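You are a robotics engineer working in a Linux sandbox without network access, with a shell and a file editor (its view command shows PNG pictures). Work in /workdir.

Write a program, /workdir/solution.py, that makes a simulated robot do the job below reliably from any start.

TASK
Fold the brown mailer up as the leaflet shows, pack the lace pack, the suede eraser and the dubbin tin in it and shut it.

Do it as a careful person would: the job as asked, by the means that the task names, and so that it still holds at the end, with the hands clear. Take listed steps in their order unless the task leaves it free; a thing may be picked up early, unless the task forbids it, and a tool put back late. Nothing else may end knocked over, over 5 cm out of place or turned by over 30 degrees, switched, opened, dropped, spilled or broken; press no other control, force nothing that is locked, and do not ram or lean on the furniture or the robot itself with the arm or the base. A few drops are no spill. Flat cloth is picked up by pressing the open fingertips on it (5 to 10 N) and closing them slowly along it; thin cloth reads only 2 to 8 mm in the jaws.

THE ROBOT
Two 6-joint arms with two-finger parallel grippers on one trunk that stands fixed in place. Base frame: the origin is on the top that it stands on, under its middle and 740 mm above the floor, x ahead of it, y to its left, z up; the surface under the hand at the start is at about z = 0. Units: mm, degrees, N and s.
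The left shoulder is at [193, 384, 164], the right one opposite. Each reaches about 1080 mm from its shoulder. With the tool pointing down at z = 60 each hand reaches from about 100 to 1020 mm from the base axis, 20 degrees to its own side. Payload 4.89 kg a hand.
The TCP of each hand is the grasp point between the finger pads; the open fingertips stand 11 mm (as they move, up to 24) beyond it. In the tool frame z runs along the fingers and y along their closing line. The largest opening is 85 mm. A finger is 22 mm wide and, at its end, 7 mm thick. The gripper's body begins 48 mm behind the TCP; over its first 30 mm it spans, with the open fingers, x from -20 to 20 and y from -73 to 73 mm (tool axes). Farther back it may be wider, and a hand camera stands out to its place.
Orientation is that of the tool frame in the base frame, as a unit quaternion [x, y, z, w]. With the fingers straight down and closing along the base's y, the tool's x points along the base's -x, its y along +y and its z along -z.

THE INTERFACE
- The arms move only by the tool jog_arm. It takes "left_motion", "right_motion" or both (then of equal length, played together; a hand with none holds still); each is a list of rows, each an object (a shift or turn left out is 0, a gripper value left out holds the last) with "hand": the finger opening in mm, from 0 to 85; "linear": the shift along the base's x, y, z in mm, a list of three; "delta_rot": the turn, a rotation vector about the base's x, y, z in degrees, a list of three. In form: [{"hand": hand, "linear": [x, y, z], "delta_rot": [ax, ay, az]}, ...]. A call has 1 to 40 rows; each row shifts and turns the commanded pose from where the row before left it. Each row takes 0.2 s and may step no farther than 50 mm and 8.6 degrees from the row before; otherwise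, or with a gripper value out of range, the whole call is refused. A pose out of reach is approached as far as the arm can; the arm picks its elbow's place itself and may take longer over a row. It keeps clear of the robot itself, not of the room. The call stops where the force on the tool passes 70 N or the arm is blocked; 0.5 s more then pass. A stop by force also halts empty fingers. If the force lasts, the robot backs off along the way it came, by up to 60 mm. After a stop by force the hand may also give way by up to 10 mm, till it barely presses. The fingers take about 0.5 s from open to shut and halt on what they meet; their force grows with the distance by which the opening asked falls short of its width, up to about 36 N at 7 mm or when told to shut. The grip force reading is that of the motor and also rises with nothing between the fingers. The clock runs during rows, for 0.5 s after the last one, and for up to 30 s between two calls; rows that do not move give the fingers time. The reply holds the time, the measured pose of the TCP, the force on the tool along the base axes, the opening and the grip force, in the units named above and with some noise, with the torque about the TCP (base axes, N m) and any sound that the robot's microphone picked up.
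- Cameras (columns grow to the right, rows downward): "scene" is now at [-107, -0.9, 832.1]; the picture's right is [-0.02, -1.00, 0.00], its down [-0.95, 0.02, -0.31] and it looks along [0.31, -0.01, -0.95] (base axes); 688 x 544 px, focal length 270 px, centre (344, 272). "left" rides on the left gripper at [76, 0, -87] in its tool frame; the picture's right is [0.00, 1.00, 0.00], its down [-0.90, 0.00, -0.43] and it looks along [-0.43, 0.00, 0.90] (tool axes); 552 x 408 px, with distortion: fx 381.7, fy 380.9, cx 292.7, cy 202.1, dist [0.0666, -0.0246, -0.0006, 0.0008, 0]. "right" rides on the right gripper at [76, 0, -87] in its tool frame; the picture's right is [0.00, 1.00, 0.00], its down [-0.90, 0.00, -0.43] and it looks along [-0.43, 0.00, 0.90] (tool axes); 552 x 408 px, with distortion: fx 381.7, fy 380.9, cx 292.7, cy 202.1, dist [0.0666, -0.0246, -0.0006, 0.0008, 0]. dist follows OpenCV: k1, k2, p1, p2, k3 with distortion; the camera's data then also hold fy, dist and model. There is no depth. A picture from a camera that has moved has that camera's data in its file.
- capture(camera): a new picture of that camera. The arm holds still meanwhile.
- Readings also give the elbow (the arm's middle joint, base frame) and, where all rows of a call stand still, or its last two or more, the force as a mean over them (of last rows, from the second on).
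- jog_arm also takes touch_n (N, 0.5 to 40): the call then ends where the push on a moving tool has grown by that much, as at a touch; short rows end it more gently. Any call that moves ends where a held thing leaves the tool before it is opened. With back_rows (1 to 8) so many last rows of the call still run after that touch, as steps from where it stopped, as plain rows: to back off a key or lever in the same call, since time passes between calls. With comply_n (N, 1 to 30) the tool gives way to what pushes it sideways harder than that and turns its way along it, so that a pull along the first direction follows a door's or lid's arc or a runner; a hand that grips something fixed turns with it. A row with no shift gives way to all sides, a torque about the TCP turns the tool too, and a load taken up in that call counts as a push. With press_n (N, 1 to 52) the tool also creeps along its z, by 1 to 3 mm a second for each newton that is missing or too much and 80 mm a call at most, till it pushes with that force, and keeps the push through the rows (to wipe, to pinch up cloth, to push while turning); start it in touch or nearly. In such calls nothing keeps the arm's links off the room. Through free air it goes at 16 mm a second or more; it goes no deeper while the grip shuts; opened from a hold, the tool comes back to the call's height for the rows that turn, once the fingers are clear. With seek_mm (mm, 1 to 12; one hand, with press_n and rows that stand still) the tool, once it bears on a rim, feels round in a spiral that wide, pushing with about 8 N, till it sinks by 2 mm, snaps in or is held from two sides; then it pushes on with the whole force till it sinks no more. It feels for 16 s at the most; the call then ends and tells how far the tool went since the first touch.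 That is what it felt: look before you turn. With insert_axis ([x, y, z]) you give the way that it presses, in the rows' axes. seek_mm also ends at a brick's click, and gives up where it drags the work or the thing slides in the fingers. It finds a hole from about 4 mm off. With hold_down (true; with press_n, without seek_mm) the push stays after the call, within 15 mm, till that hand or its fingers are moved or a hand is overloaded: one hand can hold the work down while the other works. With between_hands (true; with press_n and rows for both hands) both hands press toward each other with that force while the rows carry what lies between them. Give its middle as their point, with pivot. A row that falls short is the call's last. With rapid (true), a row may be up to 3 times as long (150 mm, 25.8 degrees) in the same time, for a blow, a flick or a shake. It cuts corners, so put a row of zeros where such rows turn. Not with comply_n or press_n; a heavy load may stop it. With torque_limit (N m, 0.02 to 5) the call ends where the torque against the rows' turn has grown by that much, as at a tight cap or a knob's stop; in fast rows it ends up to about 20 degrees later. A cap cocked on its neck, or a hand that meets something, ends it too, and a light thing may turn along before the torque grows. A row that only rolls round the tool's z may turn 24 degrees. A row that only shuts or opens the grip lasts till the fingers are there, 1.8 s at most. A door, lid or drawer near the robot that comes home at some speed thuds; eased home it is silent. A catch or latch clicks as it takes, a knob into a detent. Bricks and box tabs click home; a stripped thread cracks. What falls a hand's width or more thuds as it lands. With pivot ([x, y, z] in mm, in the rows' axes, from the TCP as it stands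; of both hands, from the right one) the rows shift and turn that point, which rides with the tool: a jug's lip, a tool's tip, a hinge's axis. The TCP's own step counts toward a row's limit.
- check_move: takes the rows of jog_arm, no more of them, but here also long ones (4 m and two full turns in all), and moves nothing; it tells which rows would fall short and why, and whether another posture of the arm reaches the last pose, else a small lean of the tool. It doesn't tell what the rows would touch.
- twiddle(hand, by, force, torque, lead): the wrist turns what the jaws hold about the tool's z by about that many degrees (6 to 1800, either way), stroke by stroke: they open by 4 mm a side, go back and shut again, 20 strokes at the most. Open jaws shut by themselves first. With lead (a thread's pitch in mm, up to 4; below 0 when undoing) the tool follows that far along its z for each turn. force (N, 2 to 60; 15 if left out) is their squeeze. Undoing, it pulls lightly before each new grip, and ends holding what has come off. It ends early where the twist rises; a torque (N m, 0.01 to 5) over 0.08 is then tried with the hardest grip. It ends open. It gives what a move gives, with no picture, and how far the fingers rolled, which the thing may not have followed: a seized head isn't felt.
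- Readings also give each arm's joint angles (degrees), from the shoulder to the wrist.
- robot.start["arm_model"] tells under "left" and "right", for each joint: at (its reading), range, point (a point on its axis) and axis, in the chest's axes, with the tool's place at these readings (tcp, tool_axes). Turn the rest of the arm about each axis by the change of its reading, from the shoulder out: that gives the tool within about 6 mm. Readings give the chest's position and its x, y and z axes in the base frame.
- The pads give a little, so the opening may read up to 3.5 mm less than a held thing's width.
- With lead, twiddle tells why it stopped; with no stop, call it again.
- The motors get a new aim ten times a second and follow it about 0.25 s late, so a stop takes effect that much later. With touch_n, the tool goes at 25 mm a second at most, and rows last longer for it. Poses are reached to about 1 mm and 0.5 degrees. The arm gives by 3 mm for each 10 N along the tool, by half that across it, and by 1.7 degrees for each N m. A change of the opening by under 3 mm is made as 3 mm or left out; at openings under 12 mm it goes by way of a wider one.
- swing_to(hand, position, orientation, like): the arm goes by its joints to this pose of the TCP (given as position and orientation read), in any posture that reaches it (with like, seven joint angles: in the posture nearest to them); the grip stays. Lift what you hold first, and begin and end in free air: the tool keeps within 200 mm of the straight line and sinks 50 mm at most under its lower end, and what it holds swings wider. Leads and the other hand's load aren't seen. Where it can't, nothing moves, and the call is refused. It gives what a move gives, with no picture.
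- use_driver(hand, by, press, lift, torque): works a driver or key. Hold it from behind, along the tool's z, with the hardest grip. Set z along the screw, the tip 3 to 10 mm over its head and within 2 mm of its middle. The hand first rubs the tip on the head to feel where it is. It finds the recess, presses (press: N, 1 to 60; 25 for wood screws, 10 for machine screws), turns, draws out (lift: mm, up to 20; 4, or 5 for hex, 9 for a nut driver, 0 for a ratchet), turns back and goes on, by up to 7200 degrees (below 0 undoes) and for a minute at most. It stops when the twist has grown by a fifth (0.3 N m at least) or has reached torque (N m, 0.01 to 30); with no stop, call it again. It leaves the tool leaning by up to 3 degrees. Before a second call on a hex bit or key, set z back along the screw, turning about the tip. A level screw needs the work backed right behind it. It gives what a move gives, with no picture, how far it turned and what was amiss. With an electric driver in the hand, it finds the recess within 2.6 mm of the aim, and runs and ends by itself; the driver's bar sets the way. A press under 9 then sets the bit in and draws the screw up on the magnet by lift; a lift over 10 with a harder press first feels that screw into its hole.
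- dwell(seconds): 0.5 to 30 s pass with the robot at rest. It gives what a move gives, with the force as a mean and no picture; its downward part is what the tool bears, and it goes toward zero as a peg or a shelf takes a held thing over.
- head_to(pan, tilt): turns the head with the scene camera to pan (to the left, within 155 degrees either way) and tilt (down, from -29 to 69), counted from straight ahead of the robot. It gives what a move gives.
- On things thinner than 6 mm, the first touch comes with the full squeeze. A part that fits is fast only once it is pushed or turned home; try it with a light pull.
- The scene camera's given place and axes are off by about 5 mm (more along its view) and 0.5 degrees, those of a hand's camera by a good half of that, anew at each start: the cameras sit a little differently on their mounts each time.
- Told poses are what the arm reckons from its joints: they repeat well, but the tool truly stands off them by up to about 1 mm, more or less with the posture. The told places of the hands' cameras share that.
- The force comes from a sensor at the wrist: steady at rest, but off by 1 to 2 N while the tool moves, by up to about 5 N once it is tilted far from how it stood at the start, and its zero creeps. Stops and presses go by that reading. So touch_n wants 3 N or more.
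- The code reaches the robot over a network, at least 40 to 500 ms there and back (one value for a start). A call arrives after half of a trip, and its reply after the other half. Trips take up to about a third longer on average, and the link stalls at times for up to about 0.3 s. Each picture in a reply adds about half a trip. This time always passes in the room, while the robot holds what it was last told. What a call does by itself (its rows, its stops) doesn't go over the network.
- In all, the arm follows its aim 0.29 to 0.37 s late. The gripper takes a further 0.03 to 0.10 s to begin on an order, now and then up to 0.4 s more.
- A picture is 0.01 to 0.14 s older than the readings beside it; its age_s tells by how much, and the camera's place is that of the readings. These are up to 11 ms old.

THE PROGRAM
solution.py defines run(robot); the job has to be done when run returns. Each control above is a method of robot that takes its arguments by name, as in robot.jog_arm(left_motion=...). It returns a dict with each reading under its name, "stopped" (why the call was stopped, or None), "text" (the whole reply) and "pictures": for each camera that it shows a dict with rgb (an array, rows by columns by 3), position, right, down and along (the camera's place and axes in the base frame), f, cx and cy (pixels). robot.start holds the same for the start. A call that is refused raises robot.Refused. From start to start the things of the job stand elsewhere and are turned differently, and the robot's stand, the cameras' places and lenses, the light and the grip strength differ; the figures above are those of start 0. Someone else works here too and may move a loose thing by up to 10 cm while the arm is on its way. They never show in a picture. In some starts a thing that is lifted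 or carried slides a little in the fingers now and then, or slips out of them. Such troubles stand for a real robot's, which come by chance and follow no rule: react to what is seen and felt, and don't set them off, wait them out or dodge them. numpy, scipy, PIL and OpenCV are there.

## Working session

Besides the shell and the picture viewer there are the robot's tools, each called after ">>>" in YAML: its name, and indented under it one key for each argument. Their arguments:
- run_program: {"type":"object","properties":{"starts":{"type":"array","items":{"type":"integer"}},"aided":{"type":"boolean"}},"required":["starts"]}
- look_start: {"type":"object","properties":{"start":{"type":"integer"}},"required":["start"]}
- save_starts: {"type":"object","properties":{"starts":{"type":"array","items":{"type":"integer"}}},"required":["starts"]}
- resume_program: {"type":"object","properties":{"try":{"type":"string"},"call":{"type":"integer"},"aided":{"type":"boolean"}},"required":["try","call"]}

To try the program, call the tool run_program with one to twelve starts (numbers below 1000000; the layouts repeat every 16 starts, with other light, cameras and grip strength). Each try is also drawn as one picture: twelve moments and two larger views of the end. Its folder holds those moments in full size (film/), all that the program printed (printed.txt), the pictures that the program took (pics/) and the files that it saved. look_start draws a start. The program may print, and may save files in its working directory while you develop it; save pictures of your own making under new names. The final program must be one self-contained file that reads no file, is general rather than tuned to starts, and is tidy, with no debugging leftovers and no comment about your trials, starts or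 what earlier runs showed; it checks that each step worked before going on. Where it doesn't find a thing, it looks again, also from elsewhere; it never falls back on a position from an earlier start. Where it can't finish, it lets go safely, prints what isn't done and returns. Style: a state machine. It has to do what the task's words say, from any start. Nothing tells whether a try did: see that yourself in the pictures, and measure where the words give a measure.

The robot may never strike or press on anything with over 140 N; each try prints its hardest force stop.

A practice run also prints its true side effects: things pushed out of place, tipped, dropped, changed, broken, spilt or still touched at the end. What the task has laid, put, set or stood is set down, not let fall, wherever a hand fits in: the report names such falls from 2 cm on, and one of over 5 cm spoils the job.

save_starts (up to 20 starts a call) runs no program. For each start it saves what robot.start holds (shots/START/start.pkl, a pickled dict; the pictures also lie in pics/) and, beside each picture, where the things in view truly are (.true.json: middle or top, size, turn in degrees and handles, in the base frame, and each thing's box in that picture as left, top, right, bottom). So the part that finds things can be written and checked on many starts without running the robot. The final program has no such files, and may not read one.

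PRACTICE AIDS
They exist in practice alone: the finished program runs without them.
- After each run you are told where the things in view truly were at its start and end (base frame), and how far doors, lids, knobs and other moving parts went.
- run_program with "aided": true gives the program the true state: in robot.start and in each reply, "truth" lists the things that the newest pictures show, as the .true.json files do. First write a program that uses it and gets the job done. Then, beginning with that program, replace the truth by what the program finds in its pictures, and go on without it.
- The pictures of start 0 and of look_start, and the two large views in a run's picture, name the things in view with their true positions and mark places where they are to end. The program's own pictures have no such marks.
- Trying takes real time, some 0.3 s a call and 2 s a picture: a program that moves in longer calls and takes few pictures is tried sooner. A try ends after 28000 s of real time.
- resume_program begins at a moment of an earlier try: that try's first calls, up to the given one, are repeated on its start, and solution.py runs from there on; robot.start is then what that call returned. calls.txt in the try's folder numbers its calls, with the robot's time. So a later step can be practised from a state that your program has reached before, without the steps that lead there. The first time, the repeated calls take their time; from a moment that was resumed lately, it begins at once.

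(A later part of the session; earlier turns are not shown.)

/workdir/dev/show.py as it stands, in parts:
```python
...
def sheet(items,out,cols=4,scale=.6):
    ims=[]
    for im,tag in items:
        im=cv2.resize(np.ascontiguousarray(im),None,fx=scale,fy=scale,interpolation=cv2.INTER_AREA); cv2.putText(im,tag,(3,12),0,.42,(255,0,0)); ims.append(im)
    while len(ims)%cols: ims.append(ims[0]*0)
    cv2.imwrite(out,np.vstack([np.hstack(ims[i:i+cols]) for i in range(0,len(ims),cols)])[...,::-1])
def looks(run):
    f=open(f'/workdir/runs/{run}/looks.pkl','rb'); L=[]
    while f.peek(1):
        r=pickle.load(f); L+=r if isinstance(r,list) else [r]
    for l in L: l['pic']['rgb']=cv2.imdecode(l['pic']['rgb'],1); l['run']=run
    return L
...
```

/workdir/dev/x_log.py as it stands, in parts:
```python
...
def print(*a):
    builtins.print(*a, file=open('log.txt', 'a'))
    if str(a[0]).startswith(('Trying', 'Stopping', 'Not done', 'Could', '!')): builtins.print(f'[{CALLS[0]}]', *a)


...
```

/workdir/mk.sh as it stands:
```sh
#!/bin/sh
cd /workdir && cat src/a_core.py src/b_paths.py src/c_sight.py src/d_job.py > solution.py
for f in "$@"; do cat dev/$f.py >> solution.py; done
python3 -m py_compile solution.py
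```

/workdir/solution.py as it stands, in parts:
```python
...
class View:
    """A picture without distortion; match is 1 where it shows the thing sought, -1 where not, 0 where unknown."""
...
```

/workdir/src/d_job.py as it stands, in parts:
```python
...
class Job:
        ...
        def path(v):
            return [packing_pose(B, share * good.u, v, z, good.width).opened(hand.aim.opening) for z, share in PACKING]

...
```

```bash
cd /workdir; cat src/d_job.py
```

```text
# ---------------------------------------------------------------- the job

State = namedtuple('State', 'aim stroke reached tries')


class Job:
    """The strokes, and the states that run them."""

    def __init__(self, robot):
        self.link = Link(robot)
        self.left, self.right = Hand(self.link, LEFT), Hand(self.link, RIGHT)
        self.hands = {LEFT: self.left, RIGHT: self.right}
        self.eye = Eye(self.right)
        self.doubled, self.locked, self.lid_down = set(), set(), False
        self.attempts, self.attempt = Counter(), 0

    @property
    def box(self):
        return self.eye.box

    def folded(self, crease, least, side=0):
        return self.eye.shape[crease, side] >= least

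    def stowed(self, good):
        place = self.eye.in_box(good)
        return bool(place) and not stowage_fault(good, place).any()

    def tucked_in(self):
        """Whether the lid is nearly down, with nothing of it sticking out."""
        return self.folded('lid', 65) and self.folded('flap', 75)

    def phases(self):
        """The states in their order. Within a phase, a goal that comes undone is worked at again."""
        def ears(side):
            return State(f'fold the {self.hands[side].name} ears in', lambda: self.fold_ears(side),
                         lambda: self.folded('back ear', 45, side) and self.folded('front ear', 82, side), 3)

        def roll(side):
            return State(f'start the {self.hands[side].name} wall', lambda: self.roll(side),
                         lambda: self.folded('outer', 13, side), 4)

        def place(side):
            return State(f'set the {self.hands[side].name} wall within reach',
                         lambda: self.take_front(-side, SIDE_PLACES[side]),
                         lambda: side in self.locked or self.box.near(SIDE_PLACES[side], 25, 8), 4)

        def lock(side):
            return State(f'lock the {self.hands[side].name} wall', lambda: self.fold_side(side),
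                         lambda: side in self.locked, 7)

        def pack(good):
            return State(f'pack the {good.name}', lambda: self.pack(good), lambda: self.stowed(good), 9)

        def wing(side):
            return State(f'fold the {self.hands[side].name} wing', lambda: self.fold_wing(side),
                         lambda: self.folded('wing', 87, side) or self.folded('lid', 25), 3)

        ready = State('set the box ready', self.set_ready, lambda: self.box.near(BOX_PLACE, 12, 4), 7)
        return [
            [State('find the mailer', self.survey, lambda: self.eye.found, 3)],
            [State('lift the lid off the table', self.raise_lid, lambda: self.folded('back', 18), 10)],
            [State('make room round the mailer', self.shift, lambda: self.box.near(FLAT_PLACE, 10, 5), 10)],
            [State('raise the lid', self.raise_lid, lambda: self.folded('back', 27), 6),
             State('fold the back wall', self.crease_back, lambda: self.folded('back', 70), 3)],
            [State('move the mailer out', self.carry, lambda: self.box.near(FRONT_PLACE, 18, 6), 5)],
            [State('raise the front wall', self.raise_front, lambda: self.folded('front', 14), 10),
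             State('fold the front wall', self.crease_front, lambda: self.folded('front', 74), 3)],
            [ears(RIGHT), ears(LEFT), roll(LEFT), place(LEFT), lock(LEFT)],
            [State('tuck the right back ear in', self.tuck_ear, lambda: self.folded('back ear', 78, RIGHT), 3),
             roll(RIGHT), place(RIGHT), lock(RIGHT)],
            [ready],
            [*map(pack, GOODS), ready],
            [wing(LEFT), wing(RIGHT),
             State('fold the tuck flap', self.crease_flap,
                   lambda: self.folded('flap', 35) or self.folded('lid', 25), 3),
             State('tuck the lid in', self.tuck_lid, self.tucked_in, 2),
             State('press the lid home', self.press_lid, lambda: self.lid_down, 3)],
        ]

    def work(self, state):
        """One stroke of a state, and a look at what it did."""
        self.attempt = self.attempts[state.aim]
        if self.attempt == state.tries:
            raise Failed(f'{state.tries} tries to {state.aim} were not enough')
        self.attempts[state.aim] += 1
        for action in (state.stroke, self.clear):
            try:
                action()
            except Failed as failure:
                print(f'Trying to {state.aim}: {failure}.')
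        self.clear()
        if self.eye.found:
            self.eye.look()

    def clear(self):
        """Take both hands off the mailer."""
        self.right.withdraw()
        if np.linalg.norm(self.left.aim.point - LEFT_ASIDE.point) > 5:
            self.left.park()

    # -- holding and moving the mailer

    def take_front(self, side, goal=None, **grip):
        """Pinch the front wall with that side's hand and slide the mailer to the goal."""
        hand = self.hands[side]
        self.hands[-side].park()
        hand.pinch(front_pinch_pose(self.box.mirrored(side), **grip), 44)
        if goal:
            self.slide(side, goal, **grip)

    def slide(self, side, goal, **grip):
        hand, there = self.hands[side], front_pinch_pose(goal.mirrored(side), **grip)
        hand.fly(hand.aim.shifted(2 * Z), there.shifted(2 * Z), there, step=10, turn=3, holding=True)
        self.eye.expect_at(goal)

    def take_flap(self, **grip):
        """Pinch the tuck flap with the right hand and stand the back wall upright by it."""
        angle = self.eye.shape[BACK]
        self.right.pinch(flap_pinch_pose(self.box, angle, **grip), 85, 60)
        self.right.move(*[flap_pinch_pose(self.box, a, **grip) for a in np.linspace(angle, 90, 8)],
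                        step=8, turn=3, holding=True)

    def shift(self):
        B = self.box
        if B.near(FLAT_PLACE, 10):
            self.turn(FLAT_PLACE.yaw)
        else:
            self.right.drag(B.tool((20, -10, 3.2), 0, (-120, 20)), FLAT_PLACE.origin - B.origin)
            self.eye.expect_at(Frame(FLAT_PLACE.x, FLAT_PLACE.y, B.yaw))

    def turn(self, yaw):
        """Pin the floor with one finger and push the lid round it with the other."""
        B, side = self.box, LEFT if yaw < self.box.yaw else RIGHT
        pusher, pin = self.hands[side], self.hands[-side]
        v, z = on_wall(1, self.eye.shape[BACK], 190)

        def spot(heading, gap=0):
            return Frame(B.x, B.y, heading, side=side).tool((72.5 + gap, v, z - 14), 0, lead=-11)

        pusher.park()
        pin.hold(B.mirrored(-side).tool((0, 0, 3.2), 0), 4)
        pusher.reach(spot(B.yaw, 25))
        beyond = yaw + 2.5 * side
        pusher.move(*[spot(heading) for heading in np.linspace(B.yaw, beyond, 12)], spot(beyond, 25), step=6)
        pusher.park()
        self.eye.expect_at(Frame(B.x, B.y, yaw))

    def carry(self):
        self.take_flap()
        there = flap_pinch_pose(FRONT_PLACE, 90)
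        self.right.move(self.right.aim.shifted(8 * Z), there.shifted(8 * Z), step=8, turn=3, holding=True)
        self.eye.expect_at(FRONT_PLACE)
        self.right.feel(there.shifted(-8 * Z))

    def set_ready(self):
        self.take_front(LEFT, BOX_PLACE)

    # -- folding

    def survey(self):
        self.eye.survey(vec(*[(200, -85), (260, -200), (260, 40)][self.attempt], 0))

    def raise_lid(self):
        """Lift the back wall, the lid and the flap as one, by friction on the flap's side edge.

        The farther the blank is turned to the right, the sooner the flap would meet the holder's wrist."""
        M, angle = self.box.mirrored(LEFT), self.eye.shape[BACK]
        self.right.hold(floor_hold_pose(self.box), 50)
        v, z = on_wall(1, angle, 196.5)
        start = M.local(self.left.catch_edge(M.tool((85, v, z - 8), 0, lead=-11), M.way(-1, 0, 0), 7).point)

        def arc(a):
            way = vec(*on_wall(1, a, 193.5, 1.3)) - on_wall(1, angle, 193.5, 1.3)
            tip = start + vec(np.interp(a - angle, [0, 8, 50, 100], [0, -2, -2.5, -1]), *way)
            return M.tool(tip, 0, (0, np.interp(a, [15, 60], [0, 14])), lead=-11)

        top = np.interp(self.box.yaw, [-122, -105, -94], [72, 86, 104])
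        self.eye.expect(BACK, 0.65 * top - 30)
        self.left.move(*map(arc, np.arange(angle, top + 1, 2)), *map(arc, np.arange(top - 2, top / 2 - 3, -2)))
        self.left.move(self.left.aim.shifted(M.way(30, 0, 0)), step=5)
        self.left.fly(self.left.aim.shifted(M.way(60, 0, 60)))
        self.left.park()

    def crease_back(self):
        """Push the back wall far over, so that it springs back to upright."""
        B, hand, angle = self.box, self.right, self.eye.shape[BACK]
        hand.park()
        self.left.hold(panel_hold_pose(B.mirrored(LEFT)), 45)
        hand.reach(chain_hook_pose(B, angle).shifted(B.way(0, 18, 0)))
        self.expect_wall('back', 82)
        hand.move(*[chain_hook_pose(B, a) for a in np.linspace(angle, 72, 8)], step=12)
        hand.move(*[back_push_pose(B, a) for a in np.arange(76, 145, 4)], step=10)
        self.press(hand, 28 + 4 * self.attempt)
        hand.move(*[back_push_pose(B, a) for a in np.arange(140, 99, -4)], step=8)
        behind = back_push_pose(B, 100)
        hand.move(behind.shifted(B.way(0, 35, 0)), behind.shifted(B.way(0, 70, 30)), step=8)
        hand.fly(hand.raised(hand.aim.shifted(B.way(0, 20, 0))))

    def expect_wall(self, wall, angle):
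        """Pushing a wall far over bends its ears back a little."""
        self.eye.expect((wall, 0), angle)
        for side in self.hands:
            self.eye.expect((wall + ' ear', side), -15)

    def press(self, hand, force):
        hand.bear(force)
        hand.bear(force)
        hand.move(hand.aim.shifted(10 * Z), step=10)

    def raise_front(self):
        """Lift the front wall by friction on its edge."""
        B, angle = self.box, self.eye.shape[FRONT]
        self.right.hold(B.tool((35, -18, 3.2), 0, (0, 10), lead=11), 45)
        v, z = on_wall(-1, angle, 75.5)
        start = self.left.catch_edge(B.tool((-35, v - 11, z - 8), -90, lead=-11), B.way(0, 1, 0), 17)

        def arc(a):
            way = vec(*on_wall(-1, a, 75.5, 1.6)) - on_wall(-1, angle, 75.5, 1.6)
            return start.shifted(B.way(0, *way) + B.way(0, -3, -10) * np.interp(a, [20, 45], [0, 1]))

        self.eye.expect(FRONT, 25)
        self.left.move(*map(arc, np.arange(angle, 61, 2)), step=4)
        self.left.move(self.left.aim.shifted(B.way(0, -45, -25)), step=5)
        self.left.park()

    def crease_front(self):
        """Push the front wall far over, so that it springs back to upright."""
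        B, hand, angle = self.box, self.right, self.eye.shape[FRONT]
        hand.park()
        self.left.hold(panel_hold_pose(B.mirrored(LEFT)), 45)
        hand.reach(front_hook_pose(B, angle).shifted(B.way(0, -12, 0)))
        self.expect_wall('front', 86)
        hand.move(*[front_hook_pose(B, a) for a in np.arange(angle, 75, 4)], step=6)
        hand.move(*[front_push_pose(B, a) for a in np.linspace(90, 144, 13)], step=7)
        self.press(hand, 31 + 3 * self.attempt)
        hand.move(*[front_push_pose(B, a) for a in np.linspace(140, 90, 12)], front_hook_pose(B, 70), step=8)
        hand.fly(hand.raised(hand.aim))

    def fold_ears(self, side):
        self.take_front(-side, EAR_PLACES[side])
        hand, M = self.hands[side], self.box.mirrored(side)
        if not self.folded('back ear', 45, side):
            start = back_ear_pose(M, -22).shifted(M.way(0, 9, 0))
            hand.reach(start.shifted(M.way(70, 0, 50)), start)
            self.eye.expect(('back ear', side), 66)
            hand.move(*[back_ear_pose(M, a) for a in between([-20, 135, 40], 20)], step=10)
            hand.fly(hand.aim.shifted(M.way(50, -10, 40)))
        if not self.folded('front ear', 78, side):
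            hand.reach(front_ear_pose(M, -45))
            self.eye.expect(('front ear', side), 88)
            for swing in ([-45, 90, 168], [168, 75]):
                hand.move(*[front_ear_pose(M, a) for a in between(swing, 13)], step=8)
        hand.park()
        if side == RIGHT:
            self.slide(LEFT, EAR_PLACES[LEFT])

    def tuck_ear(self):
        """Once the back wall is locked upright, an ear that sticks out would jam the side wall under it."""
        self.take_front(LEFT, SIDE_PLACES[RIGHT])
        B, hand = self.box, self.right
        start = ear_tuck_pose(B, 30)
        hand.reach(start.backed(70), start)
        self.eye.expect(('back ear', RIGHT), 88)
        for swing in ([30, 100, 170], [170, 75]):
            hand.move(*[ear_tuck_pose(B, a) for a in between(swing, 13)], step=8)
        hand.park()

    def roll(self, side):
        """Tip the mailer onto a side wall, so that the table starts its crease."""
        self.take_front(-side, SIDE_PLACES[side])
        hand, M = self.hands[-side], self.box.mirrored(side)
        home, crease, axis = hand.aim, M.point(88, 0, 1.6), np.cross(Z, M.way(1, 0, 0))
        self.eye.expect(('outer', side), 25)
        hand.fly(*[home.turned(crease, axis, a).shifted(min(a / 5, 1.5) * Z) for a in between([0, 60, 0], 20)],
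                 holding=True)

    def fold_side(self, side):
        """Roll the side wall up and over the ears, squeeze its tab into the slot and press it home.

        A wall whose tab does not click springs back half way, and is gathered from there."""
        if side == LEFT:
            self.take_flap(u=35, lean=8)
        else:
            self.take_front(LEFT)
        hand, M, clicks = self.hands[side], self.box.mirrored(side), self.link.clicks
        begun = side in self.doubled or self.eye.shape['top', side] + self.eye.shape['inner', side] > 60
        path = [side_pose(M, *knot) for knot in (SIDE_REGRIP if begun else SIDE_RAISE) + SIDE_ROLL]
        hand.reach(path[0])
        for crease, angle in (('outer', 48), ('top', 55), ('inner', 52), ('wing', 0)):
            self.eye.expect((crease, side), angle)
        hand.move(*path[1:], step=7, turn=4)
        if hand.read('opening') > 45:
            raise Failed('the wall is stuck between the jaws')
        for opening, z in SIDE_SQUEEZE:
            hand.aim = hand.aim.opened(opening)
            hand.move(*[side_pose(M, 89.5 - (max(opening + 1, 9.5) + opening) / 2, z, 0, opening)] * 4, step=3)
        if hand.read('opening') > 8.3:
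            self.doubled.add(side)
        hand.grip(22)
        top = M.tool((85, -12, 80), -90)
        hand.move(hand.aim.at_height(100), top.at_height(100), step=20)
        if hand.feel(top.shifted(-8 * Z)):
            hand.bear(15)
        if self.link.clicks > clicks:
            self.note_locked(side)
        hand.park()

    def note_locked(self, side):
        self.locked.add(side)
        for crease, angle in (('back ear', 90), ('front ear', 90), ('outer', 90), ('top', 88), ('inner', 90)):
            self.eye.settle((crease, side), angle)
        for crease in (BACK, FRONT):
            self.eye.settle(crease, 87 + 1.5 * len(self.locked))

    def fold_wing(self, side):
        self.take_front(-side, u=38, lean=8)
        hand, M = self.hands[side], self.box.mirrored(side)
        hand.reach(wing_pose(M, -25))
        self.eye.expect(('wing', side), 90)
        for swing in ([-25, 80, 185], [185, 70]):
            hand.move(*[wing_pose(M, a) for a in between(swing, 14)], step=10)
        hand.park()

    def crease_flap(self):
        self.take_front(LEFT, u=38, lean=8)
        B, hand = self.box, self.right
        hand.pinch(crease_pose(B, *FLAP_CREASE[0]), 70)
        self.eye.expect(LID, -6)
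        self.eye.expect(FLAP, 47)
        hand.move(*[crease_pose(B, *knot) for knot in between(FLAP_CREASE, 8) + between([FLAP_CREASE[-1], (5, 45)], 16)],
                  step=8, turn=4, holding=True)
        hand.park()
        self.left.grip(25)
        self.left.move(self.left.aim.shifted(B.way(0, -3, 45)), step=20)
        self.left.move(self.left.aim.shifted(B.way(0, -40, 10)))

    def tuck_lid(self):
        """Gather flap and lid between the jaws, swing them into the box and push the lid down."""
        B, hand = self.box, self.right
        hand.park()
        self.left.hold(side_hold_pose(B.mirrored(LEFT)), 22)
        hand.reach(gather_pose(B, *FLAP_GATHER[0]))
        for crease in (LID, FLAP, ('wing', LEFT), ('wing', RIGHT)):
            self.eye.expect(crease, 90)
        hand.move(*[gather_pose(B, *knot) for knot in between(FLAP_GATHER, 6)], step=6, turn=4)
        hand.move(*[lid_pose(B, *knot) for knot in between(LID_PUSH, 6)], step=6, turn=4)
        hand.bear(10)
        hand.park()

    def press_lid(self):
        """Feel whether the lid lies within the rim, and press on it if it does not."""
        hand = self.right
        hand.reach(self.box.tool((0, -35, 108), 0))
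        hand.feel(hand.aim.at_height(70), missed='the lid is not there')
        self.lid_down = hand.aim.point[2] < 78
        if not self.lid_down:
            hand.bear(12 + 6 * self.attempt)

    # -- packing

    def pack(self, good):
        place = self.eye.in_box(good)
        if not any(self.box.near(station, 30, 12) for station in (BOX_PLACE, AWAY_PLACE)):
            self.set_ready()
        elif place:
            self.nudge(good, place)
        else:
            self.fetch(good)

    def fetch(self, good):
        """Bring a good to the box; where it lies too near the box to be grasped, draw the box away first."""
        self.left.reach(LEFT_ASIDE)
        place = self.eye.find(good)
        if place.near(self.box, 150) and not self.box.near(AWAY_PLACE, 30):
            self.take_front(LEFT, AWAY_PLACE)
            return
        try:
            self.pick(good, place)
            self.put(good)
        except Failed:
            self.set_aside(good)
            raise

    def pick(self, good, seen):
        hand = self.right
        hand.reach(carry_pose(seen, 120, 85))
        place = self.eye.follow(good, seen)
        astride = carry_pose(place, 0, good.width + 13)
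        hand.fly(astride.at_height(34))
        calm = hand.read('torque')
        hand.feel(astride.at_height(-2), 4, missed='there is nothing under the fingers')
        if hand.aim.point[2] > 11:
            hand.move(hand.aim.shifted(-2 * Z))
            self.draw_clear(good, place, np.sign((calm - hand.read('torque')) @ place.way(1, 0, 0)))
            raise Failed(f'there is no room for the fingers beside the {good.name}')
        hand.move(carry_pose(place, hand.aim.point[2] + 3.5, good.width).opened(astride.opening))
        if abs(hand.grip(good.width - 8) - good.width) > 5:
            hand.grip(astride.opening)
            raise Failed(f'the {good.name} is not between the jaws')
        hand.move(hand.aim.at_height(45), step=12, holding=True)

    def draw_clear(self, good, place, side):
        """Slide a good toward its free side, unless the finger met it because it has been moved."""
        self.right.move(self.right.aim.at_height(60))
        if self.eye.follow(good, place).near(place, 5):
            self.right.drag(carry_pose(place, 21, 0), place.way(0, 14 * side, 0))

    def put(self, good):
        """Carry a good low to the box, over its rim and down to its place on the floor."""
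        B, hand = self.box, self.right

        def path(v):
            return [packing_pose(B, share * good.u, v, z, good.width).opened(hand.aim.opening) for z, share in PACKING]

        above = path(good.v)[0]
        beside = above.shifted(B.way(-150, -50, 0))
        hand.move(beside.at_height(45), beside, above, step=25, holding=True)
        v = good.v - self.eye.overhang(good) @ B.way(0, 1, 0)
        hand.move(path(v)[0], holding=True)
        if hand.feel(path(v)[1], 4, step=3):
            raise Failed(f'the {good.name} meets the rim')
        hand.move(*path(v)[2:], step=8, holding=True)
        hand.feel(path(v)[-1].at_height(0), 3.5, step=1.5)
        if not hand.holds():
            raise Failed(f'the {good.name} has slipped out')
        hand.grip(good.width + 6)
        self.eye.contents[good.name] = Frame(good.u, good.v, 90)
        hand.move(*path(v)[:0:-1], step=12)
        hand.fly(hand.aim.shifted(B.way(0, -15, 0)).at_height(120), hand.raised(hand.aim.shifted(B.way(0, -25, 0))))

    def set_aside(self, good):
        """Set what the jaws still hold down on the table beside the box."""
        hand = self.right
        if hand.holds():
            spare = carry_pose(SPARE_PLACE, 100, good.width).opened(hand.aim.opening)
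            hand.move(hand.aim.at_height(100), spare, spare.at_height(35), step=20)
            hand.feel(spare.at_height(-2), 3.5, step=1.5)
            hand.grip(good.width + 14)

    def nudge(self, good, place):
        """Hold the box down and draw a good that lies in it clear of the walls."""
        B, fault = self.box, stowage_fault(good, place)
        self.right.park()
        self.left.hold(side_hold_pose(B.mirrored(LEFT)), 15)
        self.right.drag(packing_pose(B, place.x, place.y, 20, 0), B.way(*(fault + np.sign(fault) * (4, 2.5)), 0))


def run(robot):
    job = Job(robot)
    phases = job.phases()
    try:
        while phases:
            waiting = [state for state in phases[0] if not state.reached()]
            if waiting:
                job.work(waiting[0])
            else:
                phases.pop(0)
    except Failed as failure:
        print(f'Stopping: {failure}.')
        print('Not done: ' + ', '.join(state.aim for phase in [waiting] + phases[1:] for state in phase) + '.')
    try:
        job.clear()
        job.right.park()
    except Failed as failure:
        print(f'Could not clear the hands: {failure}.')
```

```bash
cd /workdir; cat dev/x_log.py dev/x_sab.py dev/y1.py dev/show.py; ls runs | tail -30
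```

```text
# ================================================================ DEV (logging only; truth, if any, is only printed)
import pickle, builtins, os


def print(*a):
    builtins.print(*a, file=open('log.txt', 'a'))
    if str(a[0]).startswith(('Trying', 'Stopping', 'Not done', 'Could', '!')): builtins.print(f'[{CALLS[0]}]', *a)


np.set_printoptions(precision=1, suppress=True)
NAMES = {'back wall': ('back', 0), 'front wall': ('front', 0), 'lid': ('lid', 0), 'tuck flap': ('flap', 0)}
for _s, _n in ((LEFT, 'left'), (RIGHT, 'right')):
    for _a, _b in (('back ear', 'back ear'), ('front ear', 'front ear'), ('outer wall', 'outer'), ('wall top', 'top'), ('inner wall', 'inner'), ('lid wing', 'wing')):
        NAMES[f'{_n} {_a}'] = (_b, _s)
SHORT = {k: ''.join(w[0] for w in n.split()).upper() for n, k in NAMES.items()}
LOOKS = []; SEEN = {}; CALLS = [0]; TAG = ['']; JOB = []; AG = [0]; SAID = {}


def absorb(rep):
    for t in rep.get('truth') or []:
        SEEN[t['name'].replace('brown mailer ', '')] = dict(t, call=CALLS[0])


_call = Link.call
def call(self, control, **kw):
    s = _call(self, control, **kw); CALLS[0] += 1; absorb(self.reading)
    for l in self.reading['text'].splitlines():
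        if 'heard' in l: print(f'  [{CALLS[0]}]', l)
    if s and 'as much as' not in s: print(('  ' if 'left the tool' in s else '! ') + f'[{CALLS[0]}] stop:', s[:70])
    return s
Link.call = call


def view(self, zoom=1.0):
    hand = self.hand; rep = hand.link.robot.capture(camera=hand.name); CALLS[0] += 1; absorb(rep)
    pic = dict(rep['pictures'][hand.name]); rec = dict(pic, rgb=cv2.imencode('.png', pic['rgb'])[1])
    rec = dict(pic=rec, zoom=zoom, kind='', tag=TAG[0], call=CALLS[0], seen=dict(SEEN), tips=hand.aim.point, eye={k: (v.copy() if hasattr(v, 'copy') else v) for k, v in vars(self).items() if k not in ('hand', 'overview', 'contents')}, locked=set(JOB[0].locked))
    pickle.dump(rec, open('looks.pkl', 'ab'))
    return View(pic, zoom)
Eye.view = view


def fresh(name):
    return SEEN[name] if name in SEEN and SEEN[name]['call'] == CALLS[0] else None


_refine = Fit.refine
def refine(self, *a):
    r = _refine(self, *a); AG[0] = r[1]; return r
Fit.refine = refine

_look = Eye.look
def look(self):
    n = CALLS[0]
    try: _look(self)
    finally:
        s = self.shape; t = SEEN.get('brown mailer'); out = []
        for name, k in NAMES.items():
            tr = fresh(name); off = tr and abs(tr['now'] - s[k]) > 4
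            if (abs(s[k] - SAID.get(k, 0)) > 3 and k not in self.settled) or (off and abs(tr['now'] - SAID.get((k, 't'), 999)) > 3):
                out.append(f"{SHORT[k]}={s[k]:.0f}" + (f"/{tr['now']:.0f}" if tr else '')); SAID[k] = s[k]
                if tr: SAID[k, 't'] = tr['now']
        err = f" e{vec(s['x'] - t['centre'][0], s['y'] - t['centre'][1], s['yaw'] - t['yaw'])}" if t else ''
        print(f"[{CALLS[0]}] {self.hand.link.reading['time_s']:.0f}s {TAG[0]}: ({s['x']:.0f},{s['y']:.0f},{s['yaw']:.0f}){err} ag{AG[0]:.2f}", *out)
        if TAG[0].startswith(('pack', 'set the goods')):
            P = [(g, self.in_box(g)) for g in GOODS]
            print('    in box', *[f"{g.name[:4]}{p.origin[:2]}{p.yaw % 180 - 90:.0f}" + (f"/{self.box.local(vec(*SEEN[g.name]['centre']))}" if g.name in SEEN else '') for g, p in P if p])
Eye.look = look

_follow = Eye.follow
def follow(self, good, place):
    p = _follow(self, good, place); t = SEEN.get(good.name)
    if not p.near(place, 5) or t: print(f'    [{CALLS[0]}] {good.name} {place.origin[:2]} -> {p.origin[:2]} {p.yaw:.0f} ag{AG[0]:.2f}', t and p.local(vec(*t['centre']))[:2] if t else '')
    return p
Eye.follow = follow

_overhang = Eye.overhang
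def overhang(self, good):
    o = _overhang(self, good); t = SEEN.get(good.name)
    print(f'    [{CALLS[0]}] overhang', (o @ self.box.axes)[:2], f'ag{AG[0]:.2f}', ((vec(*t['centre']) - self.hand.aim.point) @ self.box.axes, t['tilt']) if t else '')
    return o
Eye.overhang = overhang

_press_lid = Job.press_lid
def press_lid(self):
    _press_lid(self); print('!   lid z', round(self.right.aim.point[2], 1))
Job.press_lid = press_lid

_work = Job.work
def work(self, state):
    TAG[0] = state.aim; JOB[:] = [self]; _work(self, state)
    if state.aim.startswith('find'): print('    mount', np.round([self.eye.shape[k] for k in MOUNT], 2).tolist(), os.getcwd())
    if state.aim.startswith('press the lid'): print('!   repeats', {k: n for k, n in self.attempts.items() if n > 1})
Job.work = work


# ---- DEV: provoked failures, chosen by layout (needs aided)
LAY = [(152,-126),(160,-94),(153,-85),(162,-84),(137,-126),(149,-125),(167,-70),(109,-130),(174,-50),(150,-106),(101,-147),(130,-126),(170,-10),(145,-105),(147,-128),(165,-76)]
PLAN = {}


def drop(hand):
    o = hand.aim.opening; hand.grip(min(o + 22, 85)); hand.grip(o); raise Failed('SABOTAGE, dropped')


_put = Job.put
def put(self, good):
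    where = PLAN.pop(good.name, None)
    if where is None: return _put(self, good)
    B, hand = self.box, self.right
    if isinstance(where, tuple):
        self.eye.expect_at(Frame(B.x + where[0], B.y + where[1], B.yaw)); return _put(self, good)
    above = packing_pose(B, 0, good.v, 98, good.width).opened(hand.aim.opening); beside = above.shifted(B.way(-150, -50, 0))
    if where == 'beside': hand.move(beside.at_height(45), step=25, holding=True)
    elif where != 'lift': hand.move(beside.at_height(45), beside, beside.shifted(B.way(150, 50, 0) * where), step=25, holding=True)
    drop(hand)
Job.put = put

_follow2 = Eye.follow
def follow(self, good, place):
    p = _follow2(self, good, place); d = PLAN.pop('miss ' + good.name, None)
    return p if d is None else Frame(*p.point(*d, 0)[:2], p.yaw)
Eye.follow = follow

_fold_side = Job.fold_side
def fold_side(self, side):
    n = PLAN.pop(('squeeze', side), None); keep = SIDE_SQUEEZE[:]; keep2 = SIDE_REGRIP[:]
    if isinstance(n, list):
        if n[1:]: PLAN['squeeze', side] = n[1:]
        n = n[0]
    if n == 'old': SIDE_REGRIP[:] = [(130, 135, 40, 85), (130, 88, 40, 85), (70, 92, 40, 85)]; n = None
    hand = self.hands[side]
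    if n == 'fast': SIDE_SQUEEZE[:] = [(25, 27), (7, 27)]
    elif isinstance(n, tuple):
        def mv(*poses, **k):
            if k.get('turn') != 4: return Hand.move(hand, *poses, **k)
            Hand.move(hand, *poses[:n[0]], **k); raise Failed('SABOTAGE, stroke cut')
        hand.move = mv
    elif n is not None: del SIDE_SQUEEZE[n:]
    try: _fold_side(self, side)
    finally: SIDE_SQUEEZE[:] = keep; SIDE_REGRIP[:] = keep2; vars(hand).pop('move', None); print('    doubled', self.doubled, 'locked', self.locked)
Job.fold_side = fold_side

_raise_lid = Job.raise_lid
def raise_lid(self):
    d = PLAN.pop('blank', None)
    if d: self.eye.shape['x'] += d[0]; self.eye.shape['y'] += d[1]
    _raise_lid(self)
Job.raise_lid = raise_lid

_carry = Job.carry
def carry(self):
    if not PLAN.pop('carry', None): return _carry(self)
    self.take_flap(); self.right.move(self.right.aim.shifted(vec(30, 15, 8)), step=8); drop(self.right)
Job.carry = carry

_tuck_lid = Job.tuck_lid
def tuck_lid(self):
    n = PLAN.pop('push', None); keep = LID_PUSH[:]
    if n is not None: del LID_PUSH[n:]; self.right.bear = lambda f: None
    try: _tuck_lid(self)
    finally: LID_PUSH[:] = keep; vars(self.right).pop('bear', None)
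Job.tuck_lid = tuck_lid

LACE, ERASER, TIN = [g.name for g in GOODS]
_run = run
def run(robot):
    c = next(t['centre'] for t in robot.start['truth'] if t['name'] == 'brown mailer')
    k = min(range(16), key=lambda i: np.hypot(LAY[i][0] - c[0], LAY[i][1] - c[1]))
    PLAN.update(PLANS.get(k, {})); print('! layout', k, PLAN); _run(robot)


L = ('squeeze', LEFT); R = ('squeeze', RIGHT)
PLANS = {0: {L: 3, LACE: 1.0}, 1: {L: 4, R: 3, ERASER: 1.0}, 2: {L: 3, LACE: 0.2},
         3: {L: [4, 'old'], ERASER: 0.43}, 4: {L: [3, 4], TIN: 0.43}, 5: {L: 5, R: 4, LACE: 0.43},
         6: {L: 4, TIN: 0.2}, 7: {L: [4, 'old'], LACE: 0.7}, 12: {L: 4, ERASER: 0.65},
         14: {L: 3, TIN: 0.55}, 10: {L: [4, 4], ERASER: 0.3}, 15: {L: 3, R: 3, LACE: 0.55}}
import sys,pickle,cv2,numpy as np
def sheet(items,out,cols=4,scale=.6):
    ims=[]
    for im,tag in items:
        im=cv2.resize(np.ascontiguousarray(im),None,fx=scale,fy=scale,interpolation=cv2.INTER_AREA); cv2.putText(im,tag,(3,12),0,.42,(255,0,0)); ims.append(im)
    while len(ims)%cols: ims.append(ims[0]*0)
    cv2.imwrite(out,np.vstack([np.hstack(ims[i:i+cols]) for i in range(0,len(ims),cols)])[...,::-1])
def looks(run):
    f=open(f'/workdir/runs/{run}/looks.pkl','rb'); L=[]
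    while f.peek(1):
        r=pickle.load(f); L+=r if isinstance(r,list) else [r]
    for l in L: l['pic']['rgb']=cv2.imdecode(l['pic']['rgb'],1); l['run']=run
    return L
if __name__=='__main__':
    L=looks(sys.argv[1]); idx=eval(sys.argv[2]) if len(sys.argv)>2 else range(len(L))
    sheet([(L[i]['pic']['rgb'],f"{i} c{L[i]['call']} {L[i]['tag']}") for i in idx],'/workdir/tmp/m.png',int(sys.argv[3]) if len(sys.argv)>3 else 4,float(sys.argv[4]) if len(sys.argv)>4 else .6)
058_start146
058_start148
058_start149
058_start150
058_start155
058_start157
059_start160
059_start161
059_start162
059_start163
059_start164
059_start165
059_start166
059_start167
059_start170
059_start172
059_start174
059_start175
060_start160
060_start161
060_start162
060_start163
060_start164
060_start165
060_start166
060_start167
060_start170
060_start172
060_start174
060_start175
```

```bash
cd /workdir; ls runs/060_start174; tail -60 runs/060_start174/log.txt | cut -c1-260
```

```text
calls.txt
film
film.png
log.txt
looks.pkl
pics
printed.txt
solution.py
[181] 442s fold the right ears in: (294,-85,-93) e[-0.6  0.5  0.1] ag0.70 BW=74/74 RBE=64/63 RFE=89/90
[199] 493s fold the left ears in: (295,-85,-93) e[ 0.3  0.1 -0.2] ag0.94 LBE=64/63 LFE=90/90
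[208] 519s start the left wall: (295,-85,-93) e[ 0.3 -0.1 -0.2] ag0.95 BW=70/69 LOW=23
  [216] stop: stopped in row 5 (left hand): the held thing left the tool; the comman
    doubled {-1} locked set()
[231] 576s lock the left wall: (281,-85,-93) e[-0.6 -0.2 -0.1] ag0.84 BW=85/84 LBE=64/89 LOW=90 LWT=18/70 LIW=1/107
    doubled {-1} locked set()
[257] 636s lock the left wall: (278,-85,-93) e[ 0.3  0.1 -0. ] ag0.96 BW=89/88 LWT=55/70 LIW=52/109
  [273] heard: click
    doubled {-1} locked {-1}
[283] 695s lock the left wall: (276,-84,-93) e[ 0.4  0.6 -0.1] ag0.99
[299] 736s tuck the right back ear in: (291,10,-85) e[ 0.6  0.9 -0.3] ag0.96 RBE=83
  [304] stop: stopped in row 11 (left hand): the held thing left the tool; the comma
Trying to start the right wall: the left hand lost its hold.
[309] 757s start the right wall: (285,-13,-82) e[ 0.2  1.3 -0.2] ag0.98
[320] 786s start the right wall: (291,8,-86) e[ 0.9  1.  -0.5] ag0.97 ROW=22
  [327] stop: stopped in row 14 (right hand): the held thing left the tool; the comm
  [331] stop: stopped in row 4 (right hand): the held thing left the tool; the comma
  [333] heard: click
    doubled {1, -1} locked {1, -1}
[351] 856s lock the right wall: (291,8,-85) e[ 0.3 -0.2  0.5] ag0.97 RWT=88/92
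[362] 877s set the box ready: (315,-20,-82) e[0.3 0.1 0.1] ag0.98
    [371] lace pack [190.1 243.6] -> [189.7 242.9] -92 ag1.00 [-0.1 -0.7]
    [378] overhang [ 0.1 -0.9] ag1.00 (array([0.5, 0.1, 2. ]), 0)
[388] 925s pack the lace pack: (315,-20,-82) e[0.4 0.2 0.1] ag0.96
    in box lace[-50.5   3. ]2/[-51.7   4.   11. ]
    [396] suede eraser [134.3 235.7] -> [134.2 234.3] -87 ag0.87 [-8.8 -0.7]
    [403] overhang [0.  2.3] ag0.82 (array([-0.3,  8.8,  2. ]), 0)
[412] 970s pack the suede eraser: (315,-20,-82) e[ 0.5 -0.1  0.1] ag0.97
    in box lace[-52.2   2.9]-1/[-52.    3.9  11. ] sued[52.7  0.1]-0/[51.6  8.4 11. ]
    [420] dubbin tin [ 65.9 242.8] -> [ 65.7 242.7] -90 ag0.96 [-0.3 -0.7]
Trying to pack the dubbin tin: SABOTAGE, dropped.
[432] 1003s pack the dubbin tin: (316,-20,-82) e[0.5 0.2 0. ] ag0.96
    in box lace[-52.    2.1]-0/[-51.8   3.7  11. ] sued[52.7  0.3]-0/[51.9  8.3 11. ]
Trying to pack the dubbin tin: the dubbin tin is not in sight.
[441] 1016s pack the dubbin tin: (315,-20,-82) e[0.2 0.4 0.1] ag0.97
    in box lace[-52.4   3.3]-2/[-51.5   4.1  11. ] sued[52.8  0.2]0/[52.2  8.5 11. ]
Trying to pack the dubbin tin: the dubbin tin is not in sight.
[450] 1028s pack the dubbin tin: (316,-20,-82) e[0.6 0.2 0.1] ag0.96
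    in box lace[-52.7   3.1]-2/[-51.8   3.8  11. ] sued[52.5  0.2]-0/[51.8  8.2 11. ]
Trying to pack the dubbin tin: the dubbin tin is not in sight.
[459] 1041s pack the dubbin tin: (315,-20,-82) e[0.4 0.2 0.1] ag0.97
    in box lace[-51.    2.7]1/[-51.8   3.9  11. ] sued[52.7  0.3]0/[51.9  8.3 11. ]
Trying to pack the dubbin tin: the dubbin tin is not in sight.
[468] 1054s pack the dubbin tin: (316,-20,-82) e[0.8 0.4 0.1] ag0.97
    in box lace[-51.9   3.9]-1/[-51.7   3.5  11. ] sued[52.4  0.1]-2/[52.  8. 11.]
Trying to pack the dubbin tin: the dubbin tin is not in sight.
[478] 1067s pack the dubbin tin: (316,-20,-82) e[0.6 0.3 0.1] ag0.97
    in box lace[-51.2   2.5]1/[-51.7   3.7  11. ] sued[52.7  0.1]-1/[52.   8.2 11. ]
Trying to pack the dubbin tin: the dubbin tin is not in sight.
[487] 1080s pack the dubbin tin: (315,-20,-82) e[0.3 0.4 0.1] ag0.97
    in box lace[-52.6   3.2]-2/[-51.5   4.   11. ] sued[52.6  0.1]-1/[52.1  8.4 11. ]
Trying to pack the dubbin tin: the dubbin tin is not in sight.
[496] 1092s pack the dubbin tin: (315,-20,-82) e[ 0.3 -0.1  0.1] ag0.97
    in box lace[-52.4   2. ]-1/[-52.    4.1  11. ] sued[52.7  0.1]1/[51.6  8.5 11. ]
Trying to pack the dubbin tin: the dubbin tin is not in sight.
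[505] 1105s pack the dubbin tin: (315,-20,-82) e[0.4 0.2 0.1] ag0.98
    in box lace[-51.    2.6]1/[-51.7   3.9  11. ] sued[52.6  0.1]-0/[51.9  8.3 11. ]
Stopping: 9 tries to pack the dubbin tin were not enough.
Not done: pack the dubbin tin, fold the left wing, fold the right wing, fold the tuck flap, tuck the lid in, press the lid home.
```

```bash
cd /workdir; python3 - <<'E'
import sys; sys.path.insert(0,'dev')
from show import *
L=looks('060_start174')
idx=[i for i,l in enumerate(L) if 425<=l['call']<=441]
print([(i,L[i]['call']) for i in idx])
sheet([(L[i]['pic']['rgb'],f"{i} c{L[i]['call']}") for i in idx][:4],'tmp/m.png',2,1.0)
E
```

```text
[(38, 432), (39, 435), (40, 437), (41, 439), (42, 441)]
```

View /workdir/tmp/m.png

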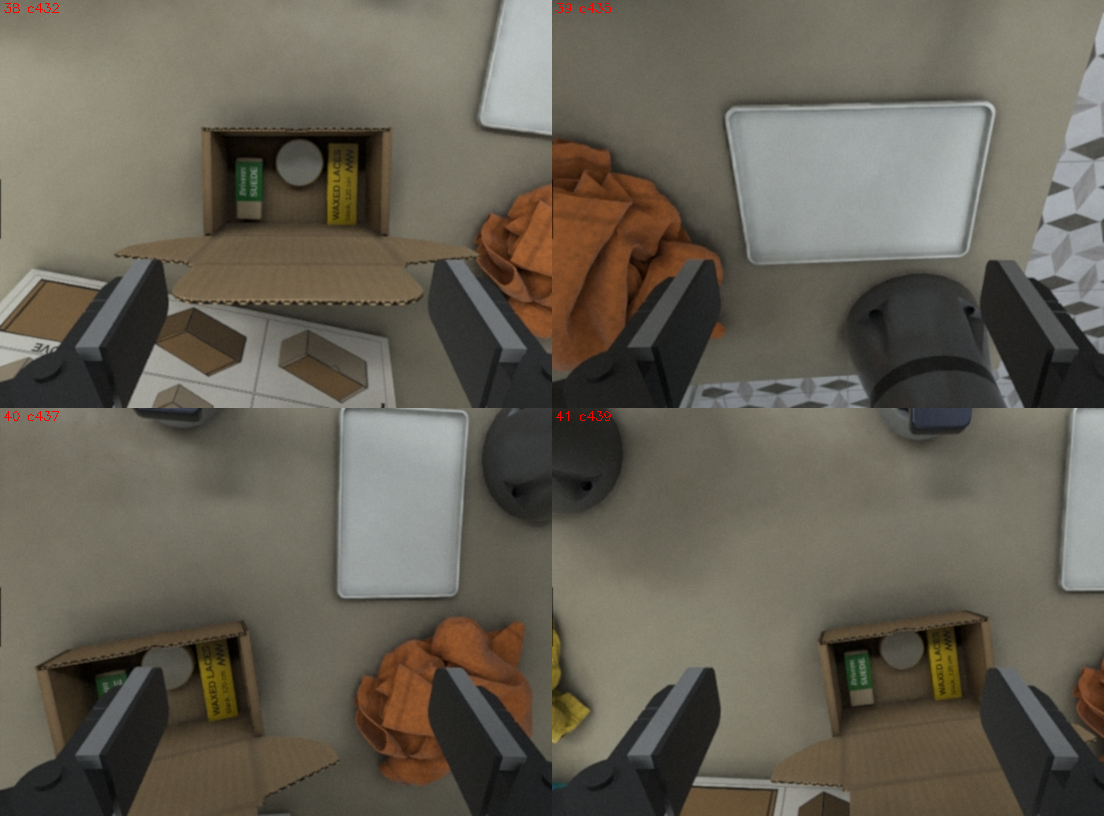

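```bash
cd /workdir; cat dev/v7.py | head -40; cp -r src src_ctx10a; ./mk.sh; python3 - <<'E'
import sys; sys.path.insert(0,'dev'); sys.path.insert(0,'.')
from show import *
import solution as S
L=looks('060_start174')
l=L[38]; v=S.View(l['pic']); t=v.tint-l['eye']['tint']
for name,(x,y) in dict(tin=(299,162),tin2=(290,170),floor=(295,205),floor2=(275,190),bare=(249,210),table=(150,100),front=(270,136)).items():
    print(name,t[y-3:y+4,x-3:x+4].mean((0,1)).round(2),v.brightness[y,x].round(2))
E
grep -n "pack\|in box\|stop" runs/060_start172/log.txt | cut -c1-200 | tail -30
```

```text
exec(open('/workdir/dev/v6.py').read())
import time
AG=[0]; _m=Eye.measure
def measure(self,*a):
    r=_m(self,*a); AG[0]=r[1]; return r
Eye.measure=measure
for run in sys.argv[1:]:
    T=[]
    for l in mailer_looks(run):
        if l['tag'].startswith(('pack','set the goods')) and not l['eye']['expected'] and '-a' not in os.environ.get('V',''): continue
        e=eye_of(l); t0=time.time(); e0=dict(e.shape)
        try: e.look()
        except Failed as f: print(run[-3:],l['call'],l['tag'],'FAILED'); continue
        T.append(time.time()-t0); s=e.shape; tr=truth(l); m=l['seen'].get('brown mailer')
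        bad=[f"{SHORT[k]}={s[k]:.0f}/{v:.0f}" for k,v in tr.items() if abs(s[k]-v)>5 and k not in e.settled and k!=LID]
        d=m and m['call']==l['call'] and vec(s['x']-m['centre'][0],s['y']-m['centre'][1],s['yaw']-m['yaw'])
        if d is not None and d is not False and abs(d).max()>2.6: bad.append(str(d.round(1)))
        if bad or AG[0]<.75: print(run[-3:],l['call'],l['tag'],f'ag{AG[0]:.2f}',*bad)
    print(run,'time',np.round([np.mean(T),np.max(T)],1))
tin [-0.14 -0.19] 4.5
tin2 [-0.14 -0.18] 4.61
floor [0.01 0.  ] 4.3
floor2 [0.02 0.01] 4.24
bare [-0.04 -0.04] 4.44
table [-0.11 -0.13] 4.93
front [0.07 0.16] 3.25
30:    [333] lace pack [164.9 281.1] -> [164.3 280.5] -87 ag1.00 [ 0.5 -0.3]
32:[349] 953s pack the lace pack: (316,-20,-82) e[ 1.5  0.3 -0. ] ag0.96
33:    in box lace[-52.1   3.7]-1/[-50.9   2.6  11. ]
35:Trying to pack the suede eraser: SABOTAGE, dropped.
36:[369] 995s pack the suede eraser: (315,-20,-82) e[ 1.3  0.5 -0.1] ag0.96
37:    in box lace[-52.1   3.7]-1/[-50.6   2.7  11. ] sued[-54.8 -14. ]-0/[-52.   -7.2  28. ]
38:Trying to pack the suede eraser: the right arm cannot reach [294.  33.  32.].
39:[387] 1035s pack the suede eraser: (320,-17,-87) e[ 1.7  0.7 -0.6] ag0.99
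40:    in box lace[-52.1   3.7]-1/[-45.3   0.9  11. ] sued[-42.2 -17.4]1/[-40.  -11.4  28. ]
41:Trying to pack the suede eraser: the right arm cannot reach [300.  24.  32.].
42:[403] 1070s pack the suede eraser: (323,-16,-90) e[ 1.2  0.7 -0.5] ag0.99
43:    in box lace[-52.1   3.7]-1/[-44.3  -0.6  11. ] sued[-36.7 -21.7]-2/[-34.2 -15.5  28. ]
44:Trying to pack the suede eraser: the right arm cannot reach [302.  21.  32.].
45:[419] 1106s pack the suede eraser: (326,-15,-95) e[1.2 0.8 0.3] ag0.99
46:    in box lace[-48.7   3.3]-4/[-46.4  -0.   11. ] sued[-37.7 -21.1]-5/[-35.2 -14.2  28. ]
47:[429] 1130s pack the suede eraser: (316,-20,-82) e[ 1.5  0.7 -0.4] ag0.99
48:    in box lace[-48.7   3.3]-4/[-46.9  -1.3  11. ] sued[-37.6 -22.6]-4/[-35.7 -15.9  28. ]
49:Trying to pack the suede eraser: the right arm cannot reach [288.  14.  32.].
50:[445] 1165s pack the suede eraser: (317,-19,-86) e[ 0.7  0.7 -0.7] ag0.99
51:    in box lace[-48.7   3.3]-4/[-48.6  -2.1  11. ] sued[-41.2 -23. ]-3/[-38.7 -16.8  28. ]
52:Trying to pack the suede eraser: the right arm cannot reach [291.  20.  32.].
53:[461] 1200s pack the suede eraser: (317,-19,-90) e[ 0.4  1.3 -0.3] ag0.99
54:    in box lace[-48.7   3.3]-4/[-52.7  -3.7  11. ] sued[-45.9 -23.9]1/[-43.6 -17.6  28. ]
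55:Trying to pack the suede eraser: the right arm cannot reach [294.  27.  32.].
56:[479] 1237s pack the suede eraser: (317,-20,-96) e[ 0.7  0.2 -0.1] ag0.98
57:    in box lace[-48.7   3.3]-4/[-54.8  -3.5  11. ] sued[-48.5 -23.8]3/[-46.3 -16.7  28. ]
58:[489] 1261s pack the suede eraser: (316,-20,-82) e[ 0.9  0.5 -0.5] ag0.99
59:    in box lace[-48.7   3.3]-4/[-55.4  -3.6  11. ] sued[-48.4 -22.9]2/[-47.  -15.9  28. ]
60:Stopping: 9 tries to pack the suede eraser were not enough.
61:Not done: pack the suede eraser, pack the dubbin tin, fold the left wing, fold the right wing, fold the tuck flap, tuck the lid in, press the lid home.
```

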